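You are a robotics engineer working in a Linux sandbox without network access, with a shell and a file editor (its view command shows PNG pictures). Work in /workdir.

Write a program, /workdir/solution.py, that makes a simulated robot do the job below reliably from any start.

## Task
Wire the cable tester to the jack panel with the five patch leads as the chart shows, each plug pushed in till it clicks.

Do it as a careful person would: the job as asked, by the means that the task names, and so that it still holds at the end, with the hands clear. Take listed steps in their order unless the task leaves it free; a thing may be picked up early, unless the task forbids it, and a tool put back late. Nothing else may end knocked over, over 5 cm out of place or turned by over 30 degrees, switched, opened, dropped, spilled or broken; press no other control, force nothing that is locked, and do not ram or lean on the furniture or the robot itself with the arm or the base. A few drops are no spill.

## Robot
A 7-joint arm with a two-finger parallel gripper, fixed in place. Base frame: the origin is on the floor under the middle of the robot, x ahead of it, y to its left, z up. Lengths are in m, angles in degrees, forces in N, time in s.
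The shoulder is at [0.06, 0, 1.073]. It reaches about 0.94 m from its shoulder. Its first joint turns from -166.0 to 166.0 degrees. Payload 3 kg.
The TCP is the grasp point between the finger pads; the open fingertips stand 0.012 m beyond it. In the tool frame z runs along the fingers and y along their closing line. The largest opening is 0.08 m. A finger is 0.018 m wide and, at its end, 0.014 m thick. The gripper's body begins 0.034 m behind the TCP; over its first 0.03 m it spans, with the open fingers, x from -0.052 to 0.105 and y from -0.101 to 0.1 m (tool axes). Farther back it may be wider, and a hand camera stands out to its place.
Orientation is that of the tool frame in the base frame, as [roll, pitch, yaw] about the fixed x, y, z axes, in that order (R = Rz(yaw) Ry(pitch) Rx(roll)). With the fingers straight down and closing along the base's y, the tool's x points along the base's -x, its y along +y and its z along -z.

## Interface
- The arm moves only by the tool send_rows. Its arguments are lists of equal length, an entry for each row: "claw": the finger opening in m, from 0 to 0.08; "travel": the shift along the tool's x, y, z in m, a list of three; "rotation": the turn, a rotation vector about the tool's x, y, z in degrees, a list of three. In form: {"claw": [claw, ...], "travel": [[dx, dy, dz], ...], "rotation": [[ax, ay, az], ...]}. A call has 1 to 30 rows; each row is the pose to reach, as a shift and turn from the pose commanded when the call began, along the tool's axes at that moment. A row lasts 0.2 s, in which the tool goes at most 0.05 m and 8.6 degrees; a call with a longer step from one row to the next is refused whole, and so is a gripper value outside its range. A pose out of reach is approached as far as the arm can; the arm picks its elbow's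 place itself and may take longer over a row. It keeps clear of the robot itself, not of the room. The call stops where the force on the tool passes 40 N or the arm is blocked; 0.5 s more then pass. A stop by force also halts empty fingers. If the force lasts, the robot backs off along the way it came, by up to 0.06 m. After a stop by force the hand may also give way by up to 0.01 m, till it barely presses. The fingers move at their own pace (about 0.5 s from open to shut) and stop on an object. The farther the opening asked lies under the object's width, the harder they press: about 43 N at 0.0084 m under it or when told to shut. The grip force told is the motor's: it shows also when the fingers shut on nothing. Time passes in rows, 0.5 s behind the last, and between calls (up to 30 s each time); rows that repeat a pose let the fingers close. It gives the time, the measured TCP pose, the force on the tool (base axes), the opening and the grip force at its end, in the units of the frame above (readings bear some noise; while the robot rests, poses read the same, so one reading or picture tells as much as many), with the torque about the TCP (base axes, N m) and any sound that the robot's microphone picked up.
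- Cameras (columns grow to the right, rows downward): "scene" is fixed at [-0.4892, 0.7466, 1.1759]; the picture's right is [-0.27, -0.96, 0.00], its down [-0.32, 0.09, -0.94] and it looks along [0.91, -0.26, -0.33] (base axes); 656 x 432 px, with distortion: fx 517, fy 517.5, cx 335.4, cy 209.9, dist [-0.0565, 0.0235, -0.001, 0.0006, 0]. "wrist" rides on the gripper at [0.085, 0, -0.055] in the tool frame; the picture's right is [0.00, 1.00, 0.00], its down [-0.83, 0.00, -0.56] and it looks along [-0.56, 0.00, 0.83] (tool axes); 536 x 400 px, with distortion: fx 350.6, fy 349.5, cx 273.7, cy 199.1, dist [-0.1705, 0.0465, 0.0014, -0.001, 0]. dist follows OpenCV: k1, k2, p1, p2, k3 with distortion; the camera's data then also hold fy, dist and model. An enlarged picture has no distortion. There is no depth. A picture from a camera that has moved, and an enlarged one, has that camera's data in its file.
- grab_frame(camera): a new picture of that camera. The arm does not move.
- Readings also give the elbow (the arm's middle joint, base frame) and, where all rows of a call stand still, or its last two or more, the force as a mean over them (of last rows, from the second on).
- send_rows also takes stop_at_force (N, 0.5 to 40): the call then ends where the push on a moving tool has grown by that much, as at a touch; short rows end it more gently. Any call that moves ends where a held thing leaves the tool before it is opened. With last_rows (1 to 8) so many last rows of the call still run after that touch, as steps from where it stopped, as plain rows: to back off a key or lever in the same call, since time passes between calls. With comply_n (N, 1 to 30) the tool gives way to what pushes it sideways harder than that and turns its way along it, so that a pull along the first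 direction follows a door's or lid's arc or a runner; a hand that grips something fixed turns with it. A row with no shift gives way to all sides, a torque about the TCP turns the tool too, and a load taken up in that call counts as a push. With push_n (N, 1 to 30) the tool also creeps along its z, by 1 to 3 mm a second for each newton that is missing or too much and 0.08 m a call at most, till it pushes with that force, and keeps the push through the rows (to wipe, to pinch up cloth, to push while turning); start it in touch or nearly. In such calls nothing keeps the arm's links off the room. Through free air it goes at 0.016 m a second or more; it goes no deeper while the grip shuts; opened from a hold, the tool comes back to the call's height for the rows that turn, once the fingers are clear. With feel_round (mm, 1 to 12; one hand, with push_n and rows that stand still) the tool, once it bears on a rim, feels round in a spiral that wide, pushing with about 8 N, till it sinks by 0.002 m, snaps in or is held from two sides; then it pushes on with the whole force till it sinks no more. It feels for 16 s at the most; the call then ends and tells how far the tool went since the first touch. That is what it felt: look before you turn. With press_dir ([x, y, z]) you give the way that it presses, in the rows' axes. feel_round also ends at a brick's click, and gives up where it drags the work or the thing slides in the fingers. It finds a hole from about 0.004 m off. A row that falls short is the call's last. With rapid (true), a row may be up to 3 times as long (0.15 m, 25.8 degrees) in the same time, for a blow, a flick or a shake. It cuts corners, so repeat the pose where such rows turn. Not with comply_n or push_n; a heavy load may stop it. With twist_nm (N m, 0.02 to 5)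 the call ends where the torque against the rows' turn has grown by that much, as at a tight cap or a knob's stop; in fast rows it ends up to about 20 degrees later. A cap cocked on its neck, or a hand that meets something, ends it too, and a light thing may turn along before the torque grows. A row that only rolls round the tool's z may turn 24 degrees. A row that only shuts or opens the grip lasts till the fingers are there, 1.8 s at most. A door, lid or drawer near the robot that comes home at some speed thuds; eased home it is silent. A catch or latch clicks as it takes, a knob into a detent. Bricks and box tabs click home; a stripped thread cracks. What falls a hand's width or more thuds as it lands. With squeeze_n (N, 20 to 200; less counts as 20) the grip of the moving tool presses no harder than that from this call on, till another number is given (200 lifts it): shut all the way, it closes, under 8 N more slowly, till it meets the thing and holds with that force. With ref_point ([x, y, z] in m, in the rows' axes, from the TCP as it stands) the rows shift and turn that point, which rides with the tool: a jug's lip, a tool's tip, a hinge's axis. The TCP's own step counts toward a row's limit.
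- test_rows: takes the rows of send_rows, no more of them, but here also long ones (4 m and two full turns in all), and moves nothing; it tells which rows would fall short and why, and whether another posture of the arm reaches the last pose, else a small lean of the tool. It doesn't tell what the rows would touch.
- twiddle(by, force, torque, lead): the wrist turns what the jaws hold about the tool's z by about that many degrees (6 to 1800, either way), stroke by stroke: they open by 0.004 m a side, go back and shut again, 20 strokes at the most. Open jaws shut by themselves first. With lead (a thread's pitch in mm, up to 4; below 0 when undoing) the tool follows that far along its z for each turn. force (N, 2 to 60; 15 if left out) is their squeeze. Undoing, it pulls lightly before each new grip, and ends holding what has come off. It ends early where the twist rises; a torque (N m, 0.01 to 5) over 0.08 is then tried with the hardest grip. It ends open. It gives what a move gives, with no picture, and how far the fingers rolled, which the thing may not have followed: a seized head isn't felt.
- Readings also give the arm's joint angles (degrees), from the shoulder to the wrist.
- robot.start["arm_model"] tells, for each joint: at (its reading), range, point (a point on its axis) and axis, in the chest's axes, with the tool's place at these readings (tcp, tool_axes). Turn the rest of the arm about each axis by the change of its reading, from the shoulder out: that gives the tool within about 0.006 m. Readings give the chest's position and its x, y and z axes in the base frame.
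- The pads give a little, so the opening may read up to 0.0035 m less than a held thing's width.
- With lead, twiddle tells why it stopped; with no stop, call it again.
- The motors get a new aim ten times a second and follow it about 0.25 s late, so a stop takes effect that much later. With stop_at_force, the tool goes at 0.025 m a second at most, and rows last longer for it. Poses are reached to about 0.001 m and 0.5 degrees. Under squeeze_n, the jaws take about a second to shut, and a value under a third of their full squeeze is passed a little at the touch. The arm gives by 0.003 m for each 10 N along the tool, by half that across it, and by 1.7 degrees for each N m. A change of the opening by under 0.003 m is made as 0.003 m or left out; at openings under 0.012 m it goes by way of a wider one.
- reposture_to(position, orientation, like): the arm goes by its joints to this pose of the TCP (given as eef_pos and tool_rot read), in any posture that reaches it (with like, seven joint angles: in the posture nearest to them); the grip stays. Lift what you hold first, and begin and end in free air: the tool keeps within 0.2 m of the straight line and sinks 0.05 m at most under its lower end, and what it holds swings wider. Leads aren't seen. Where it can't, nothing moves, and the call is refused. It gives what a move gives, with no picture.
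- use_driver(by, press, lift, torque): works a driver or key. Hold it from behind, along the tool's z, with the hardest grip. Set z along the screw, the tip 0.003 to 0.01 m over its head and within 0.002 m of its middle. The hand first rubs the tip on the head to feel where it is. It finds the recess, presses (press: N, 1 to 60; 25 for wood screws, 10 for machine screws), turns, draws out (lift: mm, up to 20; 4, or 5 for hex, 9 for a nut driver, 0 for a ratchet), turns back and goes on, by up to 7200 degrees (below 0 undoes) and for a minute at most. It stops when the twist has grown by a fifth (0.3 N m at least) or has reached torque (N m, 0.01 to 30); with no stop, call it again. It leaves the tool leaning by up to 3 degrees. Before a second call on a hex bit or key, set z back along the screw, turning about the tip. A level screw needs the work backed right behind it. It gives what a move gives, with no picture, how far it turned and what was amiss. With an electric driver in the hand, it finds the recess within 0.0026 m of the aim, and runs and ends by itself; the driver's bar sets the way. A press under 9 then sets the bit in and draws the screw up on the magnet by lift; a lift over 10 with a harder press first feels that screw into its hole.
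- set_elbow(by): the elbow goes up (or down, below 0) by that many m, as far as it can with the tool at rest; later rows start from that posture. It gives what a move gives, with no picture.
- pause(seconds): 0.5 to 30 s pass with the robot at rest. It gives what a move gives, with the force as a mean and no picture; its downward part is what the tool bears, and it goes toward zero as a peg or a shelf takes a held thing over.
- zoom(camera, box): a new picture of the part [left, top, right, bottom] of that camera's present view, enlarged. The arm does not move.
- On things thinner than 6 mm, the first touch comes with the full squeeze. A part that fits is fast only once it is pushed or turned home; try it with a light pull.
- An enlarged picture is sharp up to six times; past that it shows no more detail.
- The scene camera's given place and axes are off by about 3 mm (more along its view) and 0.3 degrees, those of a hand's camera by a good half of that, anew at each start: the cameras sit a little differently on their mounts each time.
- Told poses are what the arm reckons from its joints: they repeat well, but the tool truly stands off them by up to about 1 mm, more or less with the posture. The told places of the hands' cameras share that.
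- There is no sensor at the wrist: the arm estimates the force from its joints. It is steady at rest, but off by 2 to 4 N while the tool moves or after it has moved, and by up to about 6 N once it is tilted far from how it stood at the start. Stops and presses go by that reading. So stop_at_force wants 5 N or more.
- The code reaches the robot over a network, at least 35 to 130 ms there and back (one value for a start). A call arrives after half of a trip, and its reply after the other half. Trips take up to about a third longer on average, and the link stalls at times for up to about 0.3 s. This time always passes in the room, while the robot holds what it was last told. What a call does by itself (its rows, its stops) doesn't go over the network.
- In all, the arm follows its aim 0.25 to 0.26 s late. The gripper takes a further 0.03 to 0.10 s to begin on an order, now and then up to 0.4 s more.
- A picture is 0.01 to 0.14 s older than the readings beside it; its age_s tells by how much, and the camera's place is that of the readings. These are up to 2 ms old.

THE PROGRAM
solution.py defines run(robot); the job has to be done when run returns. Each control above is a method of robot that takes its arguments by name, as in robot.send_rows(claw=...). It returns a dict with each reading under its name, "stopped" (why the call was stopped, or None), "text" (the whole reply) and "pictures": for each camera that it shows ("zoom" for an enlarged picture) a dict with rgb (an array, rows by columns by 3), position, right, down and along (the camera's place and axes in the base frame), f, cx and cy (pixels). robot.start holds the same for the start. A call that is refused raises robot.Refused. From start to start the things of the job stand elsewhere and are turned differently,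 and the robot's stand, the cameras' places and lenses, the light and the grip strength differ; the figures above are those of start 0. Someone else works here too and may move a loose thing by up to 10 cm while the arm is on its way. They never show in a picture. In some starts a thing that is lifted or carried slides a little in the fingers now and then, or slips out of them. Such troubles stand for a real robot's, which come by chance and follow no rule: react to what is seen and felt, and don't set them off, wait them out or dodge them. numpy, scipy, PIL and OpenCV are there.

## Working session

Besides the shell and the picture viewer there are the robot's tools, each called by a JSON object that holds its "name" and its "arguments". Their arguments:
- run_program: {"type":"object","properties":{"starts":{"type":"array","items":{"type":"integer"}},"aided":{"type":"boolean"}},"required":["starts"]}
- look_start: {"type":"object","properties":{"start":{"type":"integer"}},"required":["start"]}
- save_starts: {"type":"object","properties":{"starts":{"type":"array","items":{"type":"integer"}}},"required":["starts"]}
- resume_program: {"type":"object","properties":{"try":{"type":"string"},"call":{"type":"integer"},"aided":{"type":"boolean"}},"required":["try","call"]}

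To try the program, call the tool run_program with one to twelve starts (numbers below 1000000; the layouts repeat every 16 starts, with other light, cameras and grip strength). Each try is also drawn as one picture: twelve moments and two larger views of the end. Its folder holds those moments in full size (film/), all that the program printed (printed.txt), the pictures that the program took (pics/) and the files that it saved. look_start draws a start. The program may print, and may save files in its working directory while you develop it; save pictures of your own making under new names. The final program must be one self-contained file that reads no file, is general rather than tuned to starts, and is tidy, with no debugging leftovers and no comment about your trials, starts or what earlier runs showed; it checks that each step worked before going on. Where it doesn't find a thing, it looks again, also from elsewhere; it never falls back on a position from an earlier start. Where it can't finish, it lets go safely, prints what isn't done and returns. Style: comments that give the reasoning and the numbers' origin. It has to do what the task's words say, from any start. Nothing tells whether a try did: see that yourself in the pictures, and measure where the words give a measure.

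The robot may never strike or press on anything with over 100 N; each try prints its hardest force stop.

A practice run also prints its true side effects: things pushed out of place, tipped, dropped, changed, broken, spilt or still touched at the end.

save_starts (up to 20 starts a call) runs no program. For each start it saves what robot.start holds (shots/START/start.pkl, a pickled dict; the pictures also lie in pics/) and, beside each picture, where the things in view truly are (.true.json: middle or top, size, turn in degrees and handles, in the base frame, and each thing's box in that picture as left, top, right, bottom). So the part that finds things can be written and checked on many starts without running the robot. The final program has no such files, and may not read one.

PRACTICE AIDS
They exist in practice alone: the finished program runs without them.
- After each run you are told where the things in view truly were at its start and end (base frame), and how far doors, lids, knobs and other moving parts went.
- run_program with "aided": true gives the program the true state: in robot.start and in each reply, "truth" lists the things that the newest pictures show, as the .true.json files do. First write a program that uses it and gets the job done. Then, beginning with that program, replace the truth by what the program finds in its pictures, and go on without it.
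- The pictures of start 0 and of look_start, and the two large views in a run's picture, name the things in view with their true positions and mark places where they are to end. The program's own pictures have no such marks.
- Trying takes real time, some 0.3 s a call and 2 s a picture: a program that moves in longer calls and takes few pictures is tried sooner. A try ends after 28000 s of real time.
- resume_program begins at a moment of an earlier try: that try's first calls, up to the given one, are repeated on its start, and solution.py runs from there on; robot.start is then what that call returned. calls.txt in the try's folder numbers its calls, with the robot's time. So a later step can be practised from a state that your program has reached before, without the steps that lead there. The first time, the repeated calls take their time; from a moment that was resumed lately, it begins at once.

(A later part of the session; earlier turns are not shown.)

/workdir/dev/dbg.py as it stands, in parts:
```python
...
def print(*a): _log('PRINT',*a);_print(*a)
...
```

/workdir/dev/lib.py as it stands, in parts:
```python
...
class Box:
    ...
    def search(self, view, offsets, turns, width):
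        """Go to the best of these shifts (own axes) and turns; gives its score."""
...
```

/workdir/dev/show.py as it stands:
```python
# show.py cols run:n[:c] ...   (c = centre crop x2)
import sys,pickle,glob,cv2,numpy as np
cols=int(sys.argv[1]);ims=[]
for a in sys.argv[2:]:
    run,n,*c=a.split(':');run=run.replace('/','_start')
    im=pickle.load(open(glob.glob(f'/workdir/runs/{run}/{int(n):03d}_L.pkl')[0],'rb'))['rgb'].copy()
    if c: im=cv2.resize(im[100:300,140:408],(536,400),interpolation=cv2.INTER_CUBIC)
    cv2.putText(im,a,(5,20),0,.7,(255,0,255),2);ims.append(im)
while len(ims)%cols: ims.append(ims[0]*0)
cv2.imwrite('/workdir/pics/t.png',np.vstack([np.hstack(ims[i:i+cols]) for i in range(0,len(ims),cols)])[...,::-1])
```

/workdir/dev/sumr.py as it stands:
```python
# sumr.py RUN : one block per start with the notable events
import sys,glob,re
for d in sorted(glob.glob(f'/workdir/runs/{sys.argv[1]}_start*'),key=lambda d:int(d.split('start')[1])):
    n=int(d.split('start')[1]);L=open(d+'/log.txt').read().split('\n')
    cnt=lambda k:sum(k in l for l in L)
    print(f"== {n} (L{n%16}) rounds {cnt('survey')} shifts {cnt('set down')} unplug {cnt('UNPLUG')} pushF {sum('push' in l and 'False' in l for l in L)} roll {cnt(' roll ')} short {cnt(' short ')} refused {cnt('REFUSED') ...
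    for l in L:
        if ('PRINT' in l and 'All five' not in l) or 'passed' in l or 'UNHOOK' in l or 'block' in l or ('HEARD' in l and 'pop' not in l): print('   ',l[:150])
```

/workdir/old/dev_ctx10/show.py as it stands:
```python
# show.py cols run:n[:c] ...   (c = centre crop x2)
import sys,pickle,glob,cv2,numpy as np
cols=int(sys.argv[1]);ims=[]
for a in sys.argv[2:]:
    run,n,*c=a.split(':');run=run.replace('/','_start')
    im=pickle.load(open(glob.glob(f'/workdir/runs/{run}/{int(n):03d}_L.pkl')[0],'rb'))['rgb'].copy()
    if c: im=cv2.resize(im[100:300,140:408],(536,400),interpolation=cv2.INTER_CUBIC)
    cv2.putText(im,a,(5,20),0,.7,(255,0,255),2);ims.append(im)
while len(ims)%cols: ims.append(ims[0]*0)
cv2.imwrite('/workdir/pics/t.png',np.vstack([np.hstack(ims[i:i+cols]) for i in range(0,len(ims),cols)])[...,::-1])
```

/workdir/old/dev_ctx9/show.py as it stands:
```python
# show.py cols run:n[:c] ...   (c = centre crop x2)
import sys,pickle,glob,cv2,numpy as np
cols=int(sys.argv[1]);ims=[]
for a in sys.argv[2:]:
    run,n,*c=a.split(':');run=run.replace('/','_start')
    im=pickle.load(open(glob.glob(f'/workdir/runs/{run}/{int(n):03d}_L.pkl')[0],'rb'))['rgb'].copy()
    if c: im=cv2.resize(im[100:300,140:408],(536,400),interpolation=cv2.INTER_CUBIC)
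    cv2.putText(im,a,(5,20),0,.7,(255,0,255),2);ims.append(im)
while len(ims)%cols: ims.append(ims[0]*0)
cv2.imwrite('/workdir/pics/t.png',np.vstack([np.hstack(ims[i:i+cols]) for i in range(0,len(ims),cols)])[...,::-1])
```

{"name": "run_program", "arguments": {"starts": [80,81,82,83,84,85,86,87,88,89,90,91]}}

```text
start 80: the program ran to its end; ended at 1309 s after 590 calls; force stops 2, the hardest at 40 N; side effects: none; picture: runs/051_start80/film.png
truly, at the start (base frame, m): red patch lead middle [0.281, 0.787, 0.743]; red patch plug middle [0.161, 0.729, 0.746], turned 104.0 degrees; red patch plug middle [0.148, 0.784, 0.746], turned 104.0 degrees; yellow patch lead middle [0.3, 0.542, 0.796]; yellow patch plug middle [0.229, 0.469, 0.747], turned 127.0 degrees; yellow patch plug middle [0.195, 0.514, 0.747], turned 127.0 degrees; white patch lead middle [0.272, 0.456, 0.743]; white patch plug middle [0.353, 0.428, 0.746], turned -118.0 degrees; white patch plug middle [0.327, 0.378, 0.746], turned -118.0 degrees; blue patch lead middle [0.58, 0.277, 0.744]; blue patch plug middle [0.523, 0.228, 0.746], turned 172.0 degrees; blue patch plug middle [0.468, 0.235, 0.746], turned 172.0 degrees; grey patch lead middle [0.681, 0.231, 0.743]; grey patch plug middle [0.635, 0.121, 0.746], turned 165.0 degrees; grey patch plug middle [0.581, 0.136, 0.746], turned 165.0 degrees
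truly, at the end (base frame, m): red patch lead middle [0.368, 0.379, 0.774]; red patch plug middle [0.547, 0.326, 0.785], turned -46.0 degrees; red patch plug middle [0.311, 0.562, 0.785], turned -45.0 degrees; yellow patch lead middle [0.306, 0.423, 0.755]; yellow patch plug middle [0.285, 0.588, 0.785], turned 135.0 degrees; yellow patch plug middle [0.47, 0.403, 0.785], turned -46.0 degrees; white patch lead middle [0.316, 0.423, 0.758]; white patch plug middle [0.336, 0.537, 0.785], turned -44.0 degrees; white patch plug middle [0.445, 0.428, 0.785], turned -46.0 degrees; blue patch lead middle [0.416, 0.35, 0.783]; blue patch plug middle [0.572, 0.301, 0.785], turned -45.0 degrees; blue patch plug middle [0.362, 0.511, 0.785], turned -44.0 degrees; grey patch lead middle [0.365, 0.355, 0.76]; grey patch plug middle [0.496, 0.377, 0.785], turned -46.0 degrees; grey patch plug middle [0.387, 0.486, 0.785], turned -44.0 degrees
Trying again, as the yellow plug did not click into the tester.
Trying again, as the yellow plug lies on its side.
All five leads are wired as the chart shows.

start 81: the program ran to its end; ended at 752 s after 349 calls; force stops 0; side effects: none; picture: runs/051_start81/film.png
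truly, at the start (base frame, m): red patch lead middle [0.203, 0.663, 0.743]; red patch plug middle [0.15, 0.541, 0.746], turned 145.0 degrees; red patch plug middle [0.104, 0.573, 0.746], turned 145.0 degrees; yellow patch lead middle [0.352, 0.525, 0.766]; yellow patch plug middle [0.263, 0.517, 0.746], turned 122.0 degrees; yellow patch plug middle [0.233, 0.564, 0.746], turned 122.0 degrees; white patch lead middle [0.355, 0.359, 0.743]; white patch plug middle [0.476, 0.304, 0.746], turned -126.0 degrees; white patch plug middle [0.443, 0.259, 0.746], turned -126.0 degrees; blue patch lead middle [0.639, 0.265, 0.743]; blue patch plug middle [0.587, 0.151, 0.746], turned 156.0 degrees; blue patch plug middle [0.536, 0.174, 0.746], turned 156.0 degrees; grey patch lead middle [0.817, 0.199, 0.743]; grey patch plug middle [0.755, 0.081, 0.746], turned 140.0 degrees; grey patch plug middle [0.712, 0.117, 0.746], turned 140.0 degrees
truly, at the end (base frame, m): red patch lead middle [0.369, 0.385, 0.772]; red patch plug middle [0.547, 0.326, 0.785], turned -46.0 degrees; red patch plug middle [0.311, 0.562, 0.785], turned -45.0 degrees; yellow patch lead middle [0.343, 0.449, 0.761]; yellow patch plug middle [0.47, 0.403, 0.785], turned -45.0 degrees; yellow patch plug middle [0.285, 0.588, 0.785], turned 135.0 degrees; white patch lead middle [0.305, 0.396, 0.757]; white patch plug middle [0.336, 0.537, 0.785], turned -45.0 degrees; white patch plug middle [0.445, 0.428, 0.785], turned -45.0 degrees; blue patch lead middle [0.392, 0.339, 0.762]; blue patch plug middle [0.362, 0.511, 0.785], turned -44.0 degrees; blue patch plug middle [0.572, 0.301, 0.785], turned -45.0 degrees; grey patch lead middle [0.352, 0.347, 0.761]; grey patch plug middle [0.387, 0.486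, 0.785], turned -45.0 degrees; grey patch plug middle [0.496, 0.377, 0.785], turned -45.0 degrees
All five leads are wired as the chart shows.

start 82: the program ran to its end; ended at 755 s after 334 calls; force stops 0; side effects: none; picture: runs/051_start82/film.png
truly, at the start (base frame, m): red patch lead middle [0.719, 0.385, 0.743]; red patch plug middle [0.608, 0.311, 0.746], turned 112.0 degrees; red patch plug middle [0.587, 0.363, 0.746], turned 112.0 degrees; yellow patch lead middle [0.552, 0.184, 0.743]; yellow patch plug middle [0.469, 0.076, 0.746], turned 112.0 degrees; yellow patch plug middle [0.448, 0.128, 0.746], turned 112.0 degrees; white patch lead middle [0.395, -0.022, 0.743]; white patch plug middle [0.452, -0.143, 0.746], turned -167.0 degrees; white patch plug middle [0.398, -0.156, 0.746], turned -167.0 degrees; blue patch lead middle [0.594, -0.386, 0.743]; blue patch plug middle [0.461, -0.383, 0.746], turned 77.0 degrees; blue patch plug middle [0.474, -0.329, 0.746], turned 77.0 degrees; grey patch lead middle [0.537, -0.493, 0.743]; grey patch plug middle [0.411, -0.537, 0.746], turned 97.0 degrees; grey patch plug middle [0.405, -0.481, 0.746], turned 97.0 degrees
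truly, at the end (base frame, m): red patch lead middle [0.427, -0.087, 0.774]; red patch plug middle [0.517, -0.256, 0.785], turned -90.0 degrees; red patch plug middle [0.517, 0.078, 0.785], turned -89.0 degrees; yellow patch lead middle [0.426, -0.049, 0.768]; yellow patch plug middle [0.517, 0.114, 0.785], turned -89.0 degrees; yellow patch plug middle [0.517, -0.148, 0.785], turned -90.0 degrees; white patch lead middle [0.396, -0.034, 0.757]; white patch plug middle [0.517, 0.042, 0.785], turned -89.0 degrees; white patch plug middle [0.517, -0.112, 0.785], turned -90.0 degrees; blue patch lead middle [0.415, -0.142, 0.765]; blue patch plug middle [0.517, 0.006, 0.785], turned -90.0 degrees; blue patch plug middle [0.517, -0.292, 0.785], turned -91.0 degrees; grey patch lead middle [0.395, -0.109, 0.759]; grey patch plug middle [0.517, -0.03, 0.785], turned -89.0 degrees; grey patch plug middle [0.517, -0.184, 0.785], turned -90.0 degrees
All five leads are wired as the chart shows.

start 83: the program ran to its end; ended at 808 s after 367 calls; force stops 0; side effects: none; picture: runs/051_start83/film.png
truly, at the start (base frame, m): red patch lead middle [0.245, 0.556, 0.743]; red patch plug middle [0.186, 0.438, 0.746], turned 144.0 degrees; red patch plug middle [0.141, 0.47, 0.746], turned 139.0 degrees; yellow patch lead middle [0.343, 0.578, 0.744]; yellow patch plug middle [0.344, 0.442, 0.746], turned 172.0 degrees; yellow patch plug middle [0.294, 0.459, 0.746], turned 171.0 degrees; white patch lead middle [0.416, 0.141, 0.743]; white patch plug middle [0.547, 0.111, 0.746], turned -115.0 degrees; white patch plug middle [0.523, 0.061, 0.746], turned -115.0 degrees; blue patch lead middle [0.774, 0.028, 0.743]; blue patch plug middle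 [0.67, -0.052, 0.746], turned 119.0 degrees; blue patch plug middle [0.643, -0.003, 0.746], turned 119.0 degrees; grey patch lead middle [0.824, -0.06, 0.743]; grey patch plug middle [0.722, -0.147, 0.746], turned 118.0 degrees; grey patch plug middle [0.696, -0.097, 0.746], turned 118.0 degrees
truly, at the end (base frame, m): red patch lead middle [0.473, 0.136, 0.773]; red patch plug middle [0.653, 0.078, 0.784], turned -44.0 degrees; red patch plug middle [0.417, 0.315, 0.785], turned -44.0 degrees; yellow patch lead middle [0.407, 0.169, 0.763]; yellow patch plug middle [0.392, 0.34, 0.785], turned -45.0 degrees; yellow patch plug middle [0.576, 0.155, 0.785], turned -46.0 degrees; white patch lead middle [0.411, 0.148, 0.758]; white patch plug middle [0.442, 0.289, 0.785], turned -45.0 degrees; white patch plug middle [0.551, 0.181, 0.785], turned -45.0 degrees; blue patch lead middle [0.5, 0.087, 0.765]; blue patch plug middle [0.468, 0.264, 0.785], turned -45.0 degrees; blue patch plug middle [0.678, 0.053, 0.785], turned -46.0 degrees; grey patch lead middle [0.463, 0.097, 0.757]; grey patch plug middle [0.493, 0.238, 0.785], turned -45.0 degrees; grey patch plug middle [0.602, 0.13, 0.785], turned -45.0 degrees
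All five leads are wired as the chart shows.

start 84: the program ran to its end; ended at 1077 s after 510 calls; force stops 0; side effects: none; picture: runs/051_start84/film.png
truly, at the start (base frame, m): red patch lead middle [0.297, 0.478, 0.743]; red patch plug middle [0.188, 0.401, 0.746], turned 114.0 degrees; red patch plug middle [0.166, 0.452, 0.746], turned 114.0 degrees; yellow patch lead middle [0.31, 0.413, 0.745]; yellow patch plug middle [0.292, 0.279, 0.747], turned 155.0 degrees; yellow patch plug middle [0.241, 0.303, 0.746], turned 155.0 degrees; white patch lead middle [0.342, 0.307, 0.743]; white patch plug middle [0.436, 0.212, 0.746], turned -147.0 degrees; white patch plug middle [0.389, 0.182, 0.746], turned -147.0 degrees; blue patch lead middle [0.758, 0.095, 0.744]; blue patch plug middle [0.712, -0.028, 0.746], turned 145.0 degrees; blue patch plug middle [0.663, 0.0, 0.746], turned 147.0 degrees; grey patch lead middle [0.801, 0.003, 0.744]; grey patch plug middle [0.813, -0.132, 0.746], turned 174.0 degrees; grey patch plug middle [0.758, -0.12, 0.746], turned 173.0 degrees
truly, at the end (base frame, m): red patch lead middle [0.44, 0.173, 0.77]; red patch plug middle [0.382, 0.35, 0.785], turned -44.0 degrees; yellow patch lead middle [0.373, 0.204, 0.763]; yellow patch plug middle [0.356, 0.375, 0.785], turned -44.0 degrees; yellow patch plug middle [0.541, 0.191, 0.785], turned -46.0 degrees; white patch lead middle [0.374, 0.185, 0.757]; white patch plug middle [0.407, 0.324, 0.785], turned -44.0 degrees; white patch plug middle [0.516, 0.216, 0.785], turned -46.0 degrees; blue patch lead middle [0.479, 0.138, 0.772]; blue patch plug middle [0.433, 0.299, 0.785], turned 136.0 degrees; blue patch plug middle [0.643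, 0.088, 0.786], turned 135.0 degrees; grey patch lead middle [0.424, 0.135, 0.758]; grey patch plug middle [0.458, 0.274, 0.785], turned -44.0 degrees; grey patch plug middle [0.567, 0.165, 0.785], turned -45.0 degrees
Trying again, as the blue plug lay on its side.
Trying again, as the blue plug did not click into the panel.
All five leads are wired as the chart shows.

start 85: the program ran to its end; ended at 737 s after 343 calls; force stops 0; side effects: none; picture: runs/051_start85/film.png
truly, at the start (base frame, m): red patch lead middle [0.387, 0.663, 0.743]; red patch plug middle [0.267, 0.606, 0.746], turned 103.0 degrees; red patch plug middle [0.254, 0.661, 0.746], turned 103.0 degrees; yellow patch lead middle [0.377, 0.498, 0.743]; yellow patch plug middle [0.266, 0.423, 0.746], turned 110.0 degrees; yellow patch plug middle [0.247, 0.475, 0.746], turned 110.0 degrees; white patch lead middle [0.399, 0.178, 0.743]; white patch plug middle [0.524, 0.133, 0.746], turned -122.0 degrees; white patch plug middle [0.495, 0.085, 0.746], turned -122.0 degrees; blue patch lead middle [0.823, 0.113, 0.743]; blue patch plug middle [0.76, -0.004, 0.746], turned 140.0 degrees; blue patch plug middle [0.717, 0.033, 0.746], turned 139.0 degrees; grey patch lead middle [0.743, -0.032, 0.743]; grey patch plug middle [0.656, -0.061, 0.746], turned 141.0 degrees; grey patch plug middle [0.613, -0.026, 0.746], turned 141.0 degrees
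truly, at the end (base frame, m): red patch lead middle [0.439, 0.174, 0.772]; red patch plug middle [0.618, 0.114, 0.785], turned -45.0 degrees; red patch plug middle [0.382, 0.35, 0.785], turned -44.0 degrees; yellow patch lead middle [0.372, 0.204, 0.764]; yellow patch plug middle [0.356, 0.375, 0.785], turned -44.0 degrees; yellow patch plug middle [0.541, 0.191, 0.785], turned -46.0 degrees; white patch lead middle [0.374, 0.186, 0.757]; white patch plug middle [0.407, 0.325, 0.785], turned -45.0 degrees; white patch plug middle [0.516, 0.216, 0.785], turned -46.0 degrees; blue patch lead middle [0.465, 0.122, 0.763]; blue patch plug middle [0.432, 0.299, 0.785], turned -45.0 degrees; blue patch plug middle [0.643, 0.089, 0.785], turned -45.0 degrees; grey patch lead middle [0.409, 0.171, 0.759]; grey patch plug middle [0.458, 0.274, 0.785], turned -44.0 degrees; grey patch plug middle [0.566, 0.165, 0.785], turned -46.0 degrees
All five leads are wired as the chart shows.

start 86: the program ran to its end; ended at 1046 s after 457 calls; force stops 0; side effects: none; picture: runs/051_start86/film.png
truly, at the start (base frame, m): red patch lead middle [0.187, 0.616, 0.743]; red patch plug middle [0.163, 0.484, 0.746], turned 158.0 degrees; red patch plug middle [0.111, 0.505, 0.746], turned 158.0 degrees; yellow patch lead middle [0.366, 0.491, 0.743]; yellow patch plug middle [0.275, 0.39, 0.746], turned 120.0 degrees; yellow patch plug middle [0.247, 0.439, 0.746], turned 120.0 degrees; white patch lead middle [0.397, 0.303, 0.743]; white patch plug middle [0.5, 0.216, 0.746], turned -145.0 degrees; white patch plug middle [0.454, 0.184, 0.746], turned -145.0 degrees; blue patch lead middle [0.745, 0.041, 0.744]; blue patch plug middle [0.622,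 -0.01, 0.746], turned 101.0 degrees; blue patch plug middle [0.612, 0.045, 0.746], turned 100.0 degrees; grey patch lead middle [0.837, 0.022, 0.744]; grey patch plug middle [0.842, -0.111, 0.746], turned 170.0 degrees; grey patch plug middle [0.787, -0.101, 0.747], turned 170.0 degrees
truly, at the end (base frame, m): red patch lead middle [0.44, 0.173, 0.77]; red patch plug middle [0.618, 0.114, 0.785], turned -46.0 degrees; red patch plug middle [0.381, 0.35, 0.786], turned -45.0 degrees; yellow patch lead middle [0.373, 0.205, 0.764]; yellow patch plug middle [0.356, 0.376, 0.785], turned -45.0 degrees; yellow patch plug middle [0.541, 0.191, 0.785], turned -46.0 degrees; white patch lead middle [0.378, 0.181, 0.757]; white patch plug middle [0.407, 0.325, 0.785], turned -44.0 degrees; white patch plug middle [0.516, 0.216, 0.785], turned -46.0 degrees; blue patch lead middle [0.464, 0.123, 0.764]; blue patch plug middle [0.433, 0.299, 0.785], turned -44.0 degrees; blue patch plug middle [0.643, 0.089, 0.785], turned -46.0 degrees; grey patch lead middle [0.428, 0.132, 0.757]; grey patch plug middle [0.458, 0.274, 0.785], turned -45.0 degrees; grey patch plug middle [0.567, 0.165, 0.785], turned -46.0 degrees
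Trying again, as the yellow plug slipped out of the fingers.
Trying again, as the red plug did not click into the tester.
All five leads are wired as the chart shows.

start 87: the program ran to its end; ended at 690 s after 310 calls; force stops 0; side effects: none; picture: runs/051_start87/film.png
truly, at the start (base frame, m): red patch lead middle [0.204, 0.548, 0.743]; red patch plug middle [0.166, 0.42, 0.746], turned 152.0 degrees; red patch plug middle [0.117, 0.446, 0.746], turned 152.0 degrees; yellow patch lead middle [0.364, 0.516, 0.743]; yellow patch plug middle [0.261, 0.431, 0.746], turned 117.0 degrees; yellow patch plug middle [0.236, 0.481, 0.746], turned 117.0 degrees; white patch lead middle [0.498, 0.179, 0.743]; white patch plug middle [0.569, 0.062, 0.746], turned -170.0 degrees; white patch plug middle [0.514, 0.052, 0.746], turned -170.0 degrees; blue patch lead middle [0.762, 0.02, 0.746]; blue patch plug middle [0.662, -0.076, 0.747], turned 123.0 degrees; blue patch plug middle [0.639, -0.017, 0.747], turned 122.0 degrees; grey patch lead middle [0.759, -0.011, 0.743]; grey patch plug middle [0.769, -0.143, 0.746], turned 170.0 degrees; grey patch plug middle [0.713, -0.137, 0.746], turned 173.0 degrees
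truly, at the end (base frame, m): red patch lead middle [0.433, 0.169, 0.765]; red patch plug middle [0.382, 0.35, 0.785], turned -45.0 degrees; red patch plug middle [0.617, 0.115, 0.785], turned -47.0 degrees; yellow patch lead middle [0.371, 0.206, 0.763]; yellow patch plug middle [0.356, 0.376, 0.785], turned -44.0 degrees; yellow patch plug middle [0.541, 0.191, 0.785], turned -46.0 degrees; white patch lead middle [0.384, 0.177, 0.756]; white patch plug middle [0.407, 0.324, 0.785], turned -44.0 degrees; white patch plug middle [0.516, 0.216, 0.785], turned -46.0 degrees; blue patch lead middle [0.466, 0.123, 0.763]; blue patch plug middle [0.433, 0.299, 0.785], turned -45.0 degrees; blue patch plug middle [0.643, 0.088, 0.785], turned -45.0 degrees; grey patch lead middle [0.428, 0.13, 0.762]; grey patch plug middle [0.458, 0.274, 0.785], turned -44.0 degrees; grey patch plug middle [0.567, 0.165, 0.785], turned -46.0 degrees
All five leads are wired as the chart shows.

start 88: the program ran to its end; ended at 754 s after 338 calls; force stops 0; side effects: none; picture: runs/051_start88/film.png
truly, at the start (base frame, m): red patch lead middle [0.73, 0.358, 0.743]; red patch plug middle [0.615, 0.291, 0.746], turned 108.0 degrees; red patch plug middle [0.598, 0.344, 0.746], turned 108.0 degrees; yellow patch lead middle [0.504, 0.162, 0.744]; yellow patch plug middle [0.391, 0.081, 0.747], turned 103.0 degrees; yellow patch plug middle [0.388, 0.129, 0.746], turned 102.0 degrees; white patch lead middle [0.448, 0.036, 0.743]; white patch plug middle [0.462, -0.097, 0.746], turned 174.0 degrees; white patch plug middle [0.406, -0.091, 0.746], turned 174.0 degrees; blue patch lead middle [0.52, -0.407, 0.743]; blue patch plug middle [0.386,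 -0.401, 0.746], turned 68.0 degrees; blue patch plug middle [0.407, -0.349, 0.746], turned 68.0 degrees; grey patch lead middle [0.692, -0.419, 0.743]; grey patch plug middle [0.6, -0.515, 0.746], turned 124.0 degrees; grey patch plug middle [0.568, -0.469, 0.746], turned 124.0 degrees
truly, at the end (base frame, m): red patch lead middle [0.435, -0.088, 0.77]; red patch plug middle [0.517, -0.256, 0.785], turned -91.0 degrees; red patch plug middle [0.517, 0.078, 0.785], turned -89.0 degrees; yellow patch lead middle [0.41, -0.026, 0.763]; yellow patch plug middle [0.517, 0.114, 0.785], turned -89.0 degrees; yellow patch plug middle [0.517, -0.148, 0.785], turned -91.0 degrees; white patch lead middle [0.409, -0.031, 0.757]; white patch plug middle [0.517, -0.112, 0.785], turned -90.0 degrees; white patch plug middle [0.517, 0.042, 0.785], turned -89.0 degrees; blue patch lead middle [0.415, -0.146, 0.761]; blue patch plug middle [0.517, 0.006, 0.785], turned -90.0 degrees; blue patch plug middle [0.517, -0.292, 0.785], turned -91.0 degrees; grey patch lead middle [0.406, -0.107, 0.767]; grey patch plug middle [0.517, -0.184, 0.785], turned -90.0 degrees; grey patch plug middle [0.517, -0.03, 0.786], turned -90.0 degrees
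All five leads are wired as the chart shows.

start 89: the program ran to its end; ended at 780 s after 345 calls; force stops 0; side effects: none; picture: runs/051_start89/film.png
truly, at the start (base frame, m): red patch lead middle [0.567, 0.293, 0.743]; red patch plug middle [0.436, 0.326, 0.746], turned 64.0 degrees; red patch plug middle [0.463, 0.374, 0.746], turned 64.0 degrees; yellow patch lead middle [0.641, 0.198, 0.743]; yellow patch plug middle [0.509, 0.175, 0.746], turned 89.0 degrees; yellow patch plug middle [0.512, 0.232, 0.746], turned 84.0 degrees; white patch lead middle [0.379, -0.045, 0.743]; white patch plug middle [0.425, -0.17, 0.746], turned -172.0 degrees; white patch plug middle [0.37, -0.178, 0.746], turned -172.0 degrees; blue patch lead middle [0.563, -0.353, 0.743]; blue patch plug middle [0.462, -0.324, 0.746], turned 93.0 degrees; blue patch plug middle [0.458, -0.268, 0.746], turned 93.0 degrees; grey patch lead middle [0.635, -0.479, 0.743]; grey patch plug middle [0.506, -0.513, 0.746], turned 93.0 degrees; grey patch plug middle [0.503, -0.457, 0.746], turned 93.0 degrees
truly, at the end (base frame, m): red patch lead middle [0.428, -0.089, 0.772]; red patch plug middle [0.517, -0.256, 0.785], turned -91.0 degrees; red patch plug middle [0.517, 0.078, 0.785], turned -90.0 degrees; yellow patch lead middle [0.407, -0.017, 0.764]; yellow patch plug middle [0.517, 0.114, 0.785], turned -89.0 degrees; yellow patch plug middle [0.517, -0.148, 0.785], turned -91.0 degrees; white patch lead middle [0.395, -0.036, 0.758]; white patch plug middle [0.517, 0.042, 0.785], turned -89.0 degrees; white patch plug middle [0.517, -0.112, 0.785], turned -90.0 degrees; blue patch lead middle [0.431, -0.122, 0.769]; blue patch plug middle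 [0.517, 0.006, 0.785], turned -89.0 degrees; blue patch plug middle [0.517, -0.292, 0.785], turned -90.0 degrees; grey patch lead middle [0.396, -0.107, 0.758]; grey patch plug middle [0.517, -0.03, 0.785], turned -90.0 degrees; grey patch plug middle [0.517, -0.184, 0.785], turned -91.0 degrees
All five leads are wired as the chart shows.

start 90: the program ran to its end; ended at 991 s after 462 calls; force stops 0; side effects: none; picture: runs/051_start90/film.png
truly, at the start (base frame, m): red patch lead middle [0.69, 0.298, 0.743]; red patch plug middle [0.557, 0.284, 0.746], turned 84.0 degrees; red patch plug middle [0.563, 0.34, 0.746], turned 84.0 degrees; yellow patch lead middle [0.544, 0.114, 0.743]; yellow patch plug middle [0.435, 0.046, 0.746], turned 63.0 degrees; yellow patch plug middle [0.461, 0.096, 0.746], turned 63.0 degrees; white patch lead middle [0.378, -0.084, 0.743]; white patch plug middle [0.476, -0.174, 0.746], turned -145.0 degrees; white patch plug middle [0.431, -0.206, 0.746], turned -145.0 degrees; blue patch lead middle [0.593, -0.395, 0.743]; blue patch plug middle [0.485, -0.447, 0.746], turned 120.0 degrees; blue patch plug middle [0.457, -0.399, 0.746], turned 120.0 degrees; grey patch lead middle [0.515, -0.484, 0.743]; grey patch plug middle [0.407, -0.491, 0.746], turned 110.0 degrees; grey patch plug middle [0.388, -0.438, 0.746], turned 109.0 degrees; wiring chart middle [0.814, -0.127, 0.873], turned -75.0 degrees
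truly, at the end (base frame, m): red patch lead middle [0.427, -0.13, 0.769]; red patch plug middle [0.517, -0.306, 0.785], turned -90.0 degrees; red patch plug middle [0.517, 0.028, 0.785], turned -89.0 degrees; yellow patch lead middle [0.436, -0.073, 0.773]; yellow patch plug middle [0.517, -0.198, 0.785], turned -90.0 degrees; yellow patch plug middle [0.517, 0.064, 0.785], turned -89.0 degrees; white patch lead middle [0.399, -0.098, 0.759]; white patch plug middle [0.517, -0.008, 0.785], turned -89.0 degrees; white patch plug middle [0.517, -0.162, 0.785], turned -90.0 degrees; blue patch lead middle [0.419, -0.186, 0.766]; blue patch plug middle [0.517, -0.044, 0.785], turned -89.0 degrees; blue patch plug middle [0.517, -0.342, 0.785], turned -91.0 degrees; grey patch lead middle [0.409, -0.127, 0.759]; grey patch plug middle [0.517, -0.08, 0.785], turned -90.0 degrees; grey patch plug middle [0.517, -0.234, 0.785], turned -90.0 degrees
All five leads are wired as the chart shows.

start 91: the program ran to its end; ended at 800 s after 371 calls; force stops 0; side effects: none; picture: runs/051_start91/film.png
truly, at the start (base frame, m): red patch lead middle [0.624, 0.246, 0.744]; red patch plug middle [0.493, 0.214, 0.747], turned 95.0 degrees; red patch plug middle [0.495, 0.269, 0.746], turned 92.0 degrees; yellow patch lead middle [0.63, 0.208, 0.745]; yellow patch plug middle [0.539, 0.118, 0.746], turned 119.0 degrees; yellow patch plug middle [0.504, 0.155, 0.746], turned 124.0 degrees; white patch lead middle [0.558, -0.052, 0.743]; white patch plug middle [0.56, -0.186, 0.746], turned 169.0 degrees; white patch plug middle [0.505, -0.175, 0.746], turned 169.0 degrees; blue patch lead middle [0.632, -0.338, 0.744]; blue patch plug middle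 [0.532, -0.322, 0.746], turned 104.0 degrees; blue patch plug middle [0.518, -0.267, 0.746], turned 104.0 degrees; grey patch lead middle [0.653, -0.438, 0.743]; grey patch plug middle [0.525, -0.473, 0.746], turned 94.0 degrees; grey patch plug middle [0.522, -0.418, 0.746], turned 94.0 degrees
truly, at the end (base frame, m): red patch lead middle [0.533, -0.09, 0.779]; red patch plug middle [0.617, 0.078, 0.785], turned 91.0 degrees; red patch plug middle [0.617, -0.256, 0.786], turned 90.0 degrees; yellow patch lead middle [0.507, -0.018, 0.764]; yellow patch plug middle [0.617, 0.114, 0.785], turned -90.0 degrees; yellow patch plug middle [0.617, -0.148, 0.785], turned -91.0 degrees; white patch lead middle [0.509, -0.031, 0.758]; white patch plug middle [0.617, -0.112, 0.785], turned -90.0 degrees; white patch plug middle [0.617, 0.042, 0.785], turned -90.0 degrees; blue patch lead middle [0.521, -0.133, 0.768]; blue patch plug middle [0.617, 0.006, 0.785], turned -89.0 degrees; blue patch plug middle [0.617, -0.291, 0.786], turned -92.0 degrees; grey patch lead middle [0.51, -0.109, 0.759]; grey patch plug middle [0.617, -0.184, 0.785], turned -91.0 degrees; grey patch plug middle [0.617, -0.03, 0.785], turned -90.0 degrees
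All five leads are wired as the chart shows.
```

```bash
cd /workdir; cp solution.py old/sol_051.py; python dev/sumr.py 051; ls runs/051_start84/*.pkl | tail -1; ls runs/051_start84/film | tail -3
```

```text
== 80 (L0) rounds 21 shifts 6 unplug 3 pushF 6 roll 2 short 8 refused 3 [1309s #90 c590] end; real 1661 cpu 222 
    [308s #26 c143] STOPPED send_rows ['push_n', 'feel_round', 'press_dir'] stopped in row 3: the force on the tool passed its limit at 40 N (the readings
    [313s #26 c143]   push 30 6 False [31.8 -0.   1.3] [100,41,-24,122,30,-2,9] the force on the tool passed its limit at 40 N (the 
    [316s #26 c148] STOPPED send_rows ['push_n', 'feel_round', 'press_dir'] stopped in row 3: the force on the tool passed its limit at 40 N (the readings
    [323s #26 c148]   push 30 6 False [31.5  0.5  3.7] [100,42,-24,122,30,-4,10] the force on the tool passed its limit at 40 N (the 
    [337s #26 c154] PRINT Trying again, as the yellow plug did not click into the tester.
    [559s #40 c246] PRINT Trying again, as the yellow plug lies on its side.
    [1309s #90 c590] end; real 1661 cpu 222 repostures 53 {'stopped in row #: it sank and bears again, or is held from two sides; the commanded pose i': 1
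== 81 (L1) rounds 12 shifts 1 unplug 0 pushF 0 roll 2 short 8 refused 0 [752s #56 c349] end; real 1000 cpu 133 r
== 82 (L2) rounds 13 shifts 2 unplug 0 pushF 0 roll 0 short 2 refused 1 [755s #57 c334] end; real 1029 cpu 128 r
== 83 (L3) rounds 14 shifts 3 unplug 0 pushF 2 roll 0 short 1 refused 1 [808s #61 c367] end; real 1110 cpu 130 r
== 84 (L4) rounds 16 shifts 5 unplug 0 pushF 3 roll 2 short 36 refused 0 [1077s #73 c510] end; real 1435 cpu 180 
    [840s #58 c376] PRINT Trying again, as the blue plug lay on its side.
    [985s #66 c458] PRINT Trying again, as the blue plug did not click into the panel.
== 85 (L5) rounds 13 shifts 2 unplug 0 pushF 0 roll 0 short 4 refused 1 [737s #57 c343] end; real 1029 cpu 131 r
== 86 (L6) rounds 16 shifts 4 unplug 0 pushF 9 roll 0 short 4 refused 2 [1046s #69 c457] end; real 1468 cpu 168 
    [491s #38 c221] PRINT Trying again, as the yellow plug slipped out of the fingers.
    [762s #50 c331] PRINT Trying again, as the red plug did not click into the tester.
== 87 (L7) rounds 12 shifts 1 unplug 0 pushF 0 roll 0 short 4 refused 1 [690s #55 c310] end; real 963 cpu 122 re
== 88 (L8) rounds 12 shifts 1 unplug 0 pushF 4 roll 0 short 1 refused 0 [754s #53 c338] end; real 1011 cpu 114 r
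== 89 (L9) rounds 13 shifts 2 unplug 0 pushF 2 roll 0 short 0 refused 1 [780s #57 c345] end; real 1103 cpu 126 r
== 90 (L10) rounds 18 shifts 6 unplug 1 pushF 0 roll 0 short 8 refused 0 [991s #76 c462] end; real 1276 cpu 164 r
== 91 (L11) rounds 14 shifts 3 unplug 0 pushF 2 roll 0 short 0 refused 0 [800s #61 c371] end; real 1087 cpu 132 r
runs/051_start84/073_L.pkl
09_727s.png
10_1000s.png
11_1077s.png
```

View /workdir/runs/051_start84/film.png

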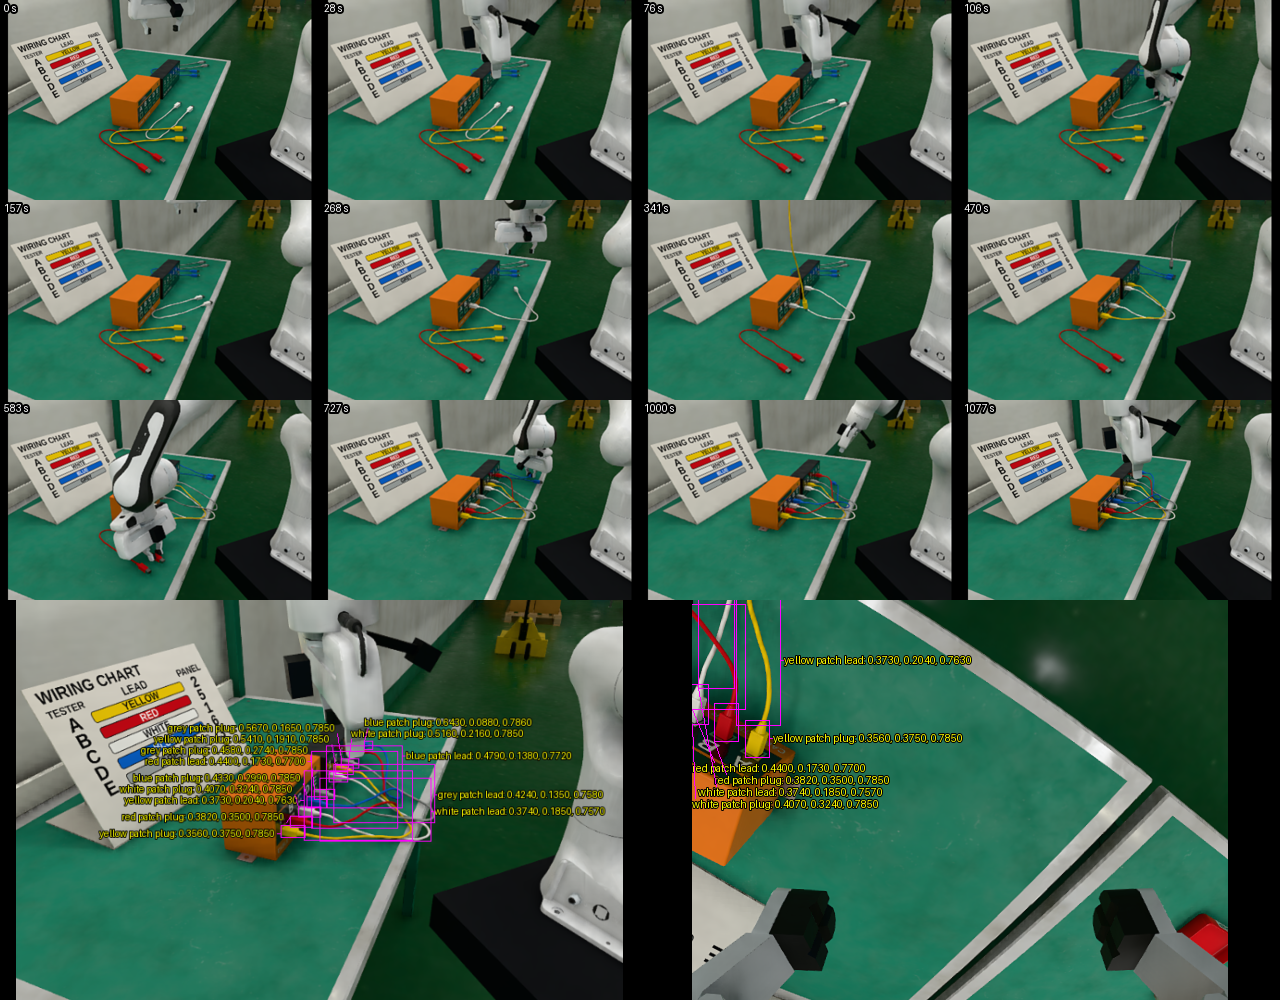

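```bash
cd /workdir && python dev/show.py 2 051/84:72 051/84:71; for a in "80 yellow" "84 blue" "86 yellow" "86 red" "90 grey" ; do set -- $a; echo "== $a"; python dev/brief.py 051/$1 $2 | sed 's/ short / s/g' | cut -c1-330; done; grep -n UNPLUG runs/051_start90/log.txt
```

```text
== 80 yellow
c23  y[-127,84]h171 y[-136,28]h173 > 0,25,-30,tw114 w13.7 LP1/0.28 pT29.3
c51  yP y[-86,89]h84 > 180,-25,30,tw-96 w13.7 sd
c74  yP y[-88,94]h94 > 180,-25,15,tw-100 w14.0 sd
c97  yP y[-97,94]h96 > 180,-25,15,tw-99 w13.7 sd
c119  yP y[-104,95]h99 > 0,25,-30,tw39 w13.7 pF31.1 pF31.3 pF31.8 pF31.5 pF26.9 ! did not click into tester. sd
c169  yP y[-86,80]h30 > UNPLUG HEARD  LT-1 0.28 pT23.7
c198  yT > UNPLUG HEARD  LT-1 0.28 pT25.1
c220  yT y[-129,-185]h-96 > 0,25,0,tw-97 w12.1 0,25,0,tw-97,roll,20.0 w12.1 s s ! lies on its side.
c256  yT y[-129,-183]h-94 > UNPLUG HEARD  LP-1 0.22 pT24.3
c277  yP y[-129,-403]h-96 > 0,25,0,tw-73 w17.9 0,25,0,tw-73,roll,20.0 w13.3 pT29.8
== 84 blue
c309  b[-135,-403]h176 b[-136,-432]h-174 > 0,0,60,tw-62 w12.1 sd
c332  b[-179,-374]h178 b[-156,-464]h-148 > 0,25,0,tw-91 w11.9 0,25,0,tw-91,roll,20.0 w11.9 0,25,0,tw-91,roll,-20.0 w11.7 LK-1 0.14 [-120.  210.] 165 sd ! lay on its side.
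c386  b[-120,206]h-159 b[-23,322]h99 > 0,25,0,tw174 w13.4 LT-1/0.28 pT24. s
c417  bT b[-156,-234]h-84 > 0,25,0,tw-48 w13.4 s s s s s s s s s s s s s s s s s s s s s s s s ! did not click into panel. s s sd s s s s s s
c479  bT b[-80,-317]h-54 > 0,25,15,tw1 w13.6 pF20.9 pT25.4
== 86 yellow
c211  y[-59,141]h163 y[-44,194]h163 > 0,0,0,tw145 w13.7 ! slipped out of fingers.
c230  y[-59,140]h163 y[-51,213]h159 > 0,25,30,tw167 w13.5 LP1/0.28 pT23.9
c260  yP y[-111,70]h54 > 0,25,0,tw46 w13.5 pT24.1 s
== 86 red
c44  r[-92,337]h-157 r[-71,285]h-157 > 0,25,30,tw-59 w13.5 LP1/0.25 pT22.3
c211  r[-92,336]h-157 r[-71,285]h-158 > 0,0,0,tw145 w13.7 !yellow slipped out of finge
c283  r[-92,336]h-158 r[-71,285]h-158 > 0,25,0,tw163 w13.5 LT1/0.28 pF18. pF21.6 pF18. pF17. pF21.8 LK1/0.14 [-120.  330.] 180 sd ! did not click into tester.
c341  r[-73,179]h-137 r[-120,329]h-171 > 0,0,-30,tw172 w13.7 sd
c364  r[-94,177]h-163 r[-120,324]h174 > 180,-25,0,cord,tw-5 w3.1 sd s
c391  r[-114,177]h-163 r[-119,323]h171 > 0,25,15,tw188 w13.7 LP-1/0.22 pT25.2
c422  rP r[-109,-514]h-45 > 0,25,15,tw23 w13.9 pF16.3 pF17.2 pT23.5
== 90 grey
c75  g[-139,-429]h-161 g[-120,-481]h-159 > 0,25,0,tw-107 w13.4 LT-1/0.25 pT23.6 s
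c107  gT g[-135,-280]h-39 > 0,25,0,tw2 w13.4 pT23.3
81:[752s #61 c360]  UNPLUG yellow panel
```

View /workdir/pics/t.png

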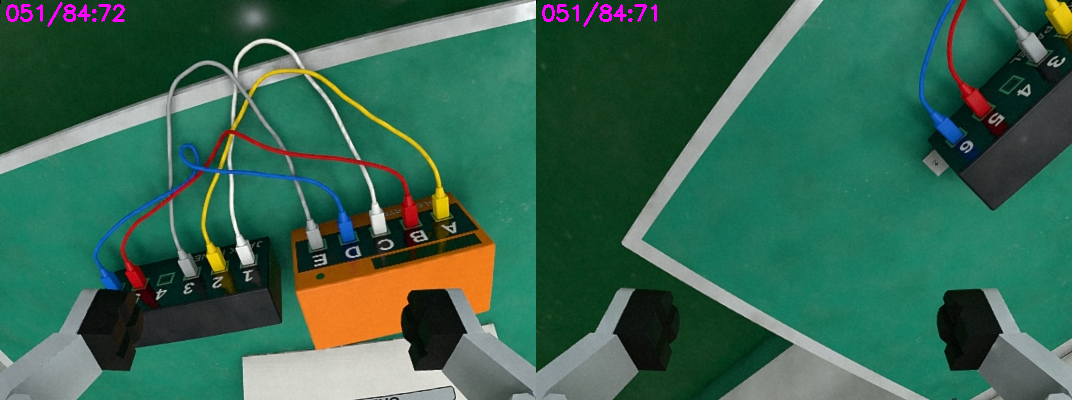

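```bash
cd /workdir && python - <<'EOF'
import glob,re,collections,numpy as np
d=collections.defaultdict(list);seqs=[]
for f in glob.glob('/workdir/runs/051_*/log.txt')+glob.glob('/workdir/runs/028_*/log.txt'):
    sk=None;cur=[]
    for l in open(f):
        if ' take ' in l or 'UNPLUG' in l:
            if len(cur)>1: seqs.append((f[14:25],cur))
            cur=[];m=re.search(r'skew (\S+)',l);sk=('roll' if 'roll' in l else abs(float(m[1]))) if m else 'unplug'
        m=re.search(r'push 30 (\d) (\w+) \[([^\]]*)\]',l)
        if m:
            v=[float(x) for x in m[3].split()];cur.append((m[2][0],*v))
            if m[2]=='True' and len(cur)==1: d[sk].append(v[0])
for k,v in d.items(): print(k,len(v),np.round(np.percentile(v,[0,10,50,90,100]),1))
for s in seqs: print(s[0],' '.join(f"{c[0]}({c[1]},{c[2]},{c[3]})" for c in s[1]))
EOF
awk '$1>=417 && $1<=436' runs/051_start84/joints.txt | cut -c1-100; grep -m3 -A0 " short" <(awk '/c42[5-9]|c43/' runs/051_start84/log.txt)
```

```text
0.0 117 [21.3 22.1 23.6 25.3 28.7]
roll 3 [25.7 26.5 29.8 30.3 30.4]
30.0 32 [19.6 21.6 24.6 28.1 29.3]
15.0 29 [19.6 22.  23.6 25.4 28.9]
unplug 7 [23.1 23.3 24.  24.9 25.1]
051_start89 F(16.3,1.0,1.4) F(16.8,1.7,1.1) T(24.1,1.5,0.0)
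051_start83 F(16.2,-0.2,1.6) F(20.4,0.1,0.0) T(22.6,-0.4,0.4)
051_start80 F(31.1,-0.5,0.7) F(31.3,-0.5,0.7) F(31.8,-0.0,1.3) F(31.5,0.5,3.7) F(26.9,1.1,-1.3)
051_start80 F(17.9,-0.8,1.1) T(23.3,-0.5,0.6)
051_start91 F(16.0,-0.2,1.4) F(16.6,-0.1,0.4) T(23.4,-0.4,0.1)
051_start84 F(16.3,-0.2,3.7) F(17.5,0.1,1.4) T(23.6,0.2,0.2)
051_start88 F(21.3,0.5,2.1) F(25.3,0.4,4.3) F(18.9,0.1,2.6) F(20.0,1.0,3.4) T(28.9,0.5,0.9)
051_start86 F(18.2,0.7,1.3) F(20.4,-0.0,0.7) T(25.4,0.1,1.6)
051_start86 F(18.0,-0.6,-1.4) F(21.6,-0.0,0.1) F(18.0,-0.5,-1.8) F(17.0,0.6,-0.5) F(21.8,0.1,-1.7)
028_start65 F(16.3,0.3,1.9) F(17.3,0.6,0.5) T(23.8,0.3,3.4)
028_start79 F(21.8,-0.1,2.3) T(25.2,0.0,2.0)
028_start73 F(17.1,0.5,4.8) T(23.4,-0.0,2.1)
028_start64 F(16.9,0.8,0.4) T(21.1,0.3,0.2)
028_start76 F(20.6,0.6,-6.6) F(19.4,0.0,-6.8) F(22.2,-0.3,-4.6) F(23.3,0.3,-7.2)
028_start76 F(32.0,1.1,2.4) F(32.5,2.5,2.8) F(31.2,-1.1,5.2) F(32.1,3.1,0.6)
028_start75 F(16.4,-0.8,1.2) F(18.0,-0.1,0.2) T(24.0,-0.3,1.7)
028_start75 F(18.1,-0.3,0.0) F(18.8,-0.8,-0.3) T(23.7,-1.0,1.3)
418 send_rows [1, -9, 7, 151, 10, 44, 40] [0.4536, 0.0697, 0.9306] [-0.6, -0.1, -0.4]
419 send_rows [2, -1, 7, 152, 11, 34, 39] [0.4545, 0.0694, 0.8768] [-2.4, 0.8, 0.0]
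421 send_rows [1, -9, 7, 151, 10, 44, 40] [0.4545, 0.069, 0.9305] [-1.4, -0.2, -1.2]
422 send_rows [-18, -14, 28, 161, -40, 19, 86] [0.4655, 0.0614, 0.9302] [0.1, -0.6, 0.5]
423 reposture_to [-25, -16, 36, 162, -34, 17, 82] [0.4655, 0.0612, 0.9301] [-2.0, 0.5, 0.9]
425 send_rows [-110, -34, 126, 158, -21, -13, 85] [0.4653, 0.0609, 0.7789] [-1.1, -1.4, 2.3]
426 send_rows [-113, -39, 131, 156, -20, -16, 87] [0.4651, 0.0611, 0.7572] [1.2, -2.4, 1.4]
427 send_rows [-113, -39, 131, 157, -21, -17, 87] [0.4651, 0.061, 0.7575] [0.1, -0.1, 2.3]
428 send_rows [-164, -11, 162, 151, -56, -10, 44] [0.5277, 0.0781, 0.8713] [-2.4, -1.9, 1.0]
429 set_elbow [-164, -11, 162, 151, -56, -10, 44] [0.5276, 0.0782, 0.8711] [-2.6, -2.0, 0.9]
430 send_rows [-164, -26, 156, 121, -118, -33, 78] [0.5652, 0.0864, 0.8795] [-0.7, 0.1, -0.8]
431 send_rows [-164, -28, 156, 119, -118, -33, 78] [0.5721, 0.0822, 0.8756] [-2.5, 1.2, 1.2]
432 send_rows [-165, -31, 156, 118, -113, -32, 73] [0.5826, 0.0785, 0.855] [-2.0, -0.3, -0.9]
433 set_elbow [-165, -31, 156, 118, -113, -32, 73] [0.5825, 0.0786, 0.855] [-1.7, -0.2, -0.8]
434 send_rows [-165, -33, 156, 118, -110, -32, 70] [0.5881, 0.0772, 0.8431] [-2.3, -0.6, 0.3]
435 send_rows [-164, -35, 155, 116, -109, -32, 70] [0.5935, 0.0753, 0.8339] [-0.8, 0.3, -0.4]
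436 send_rows [-165, -37, 155, 115, -107, -32, 68] [0.5995, 0.0741, 0.8234] [-2.1, 0.4, 0.0]
[957s #66 c428]   short [ 84. -23. -11.] 32 [-164,-11,162,151,-56,-10,44]
[962s #66 c431]   short [ 39. -27. -16.] 0 [-164,-28,156,119,-118,-33,78]
[962s #66 c432]   short [ 38. -14. -61.] 1 [-165,-31,156,118,-113,-32,73]
```

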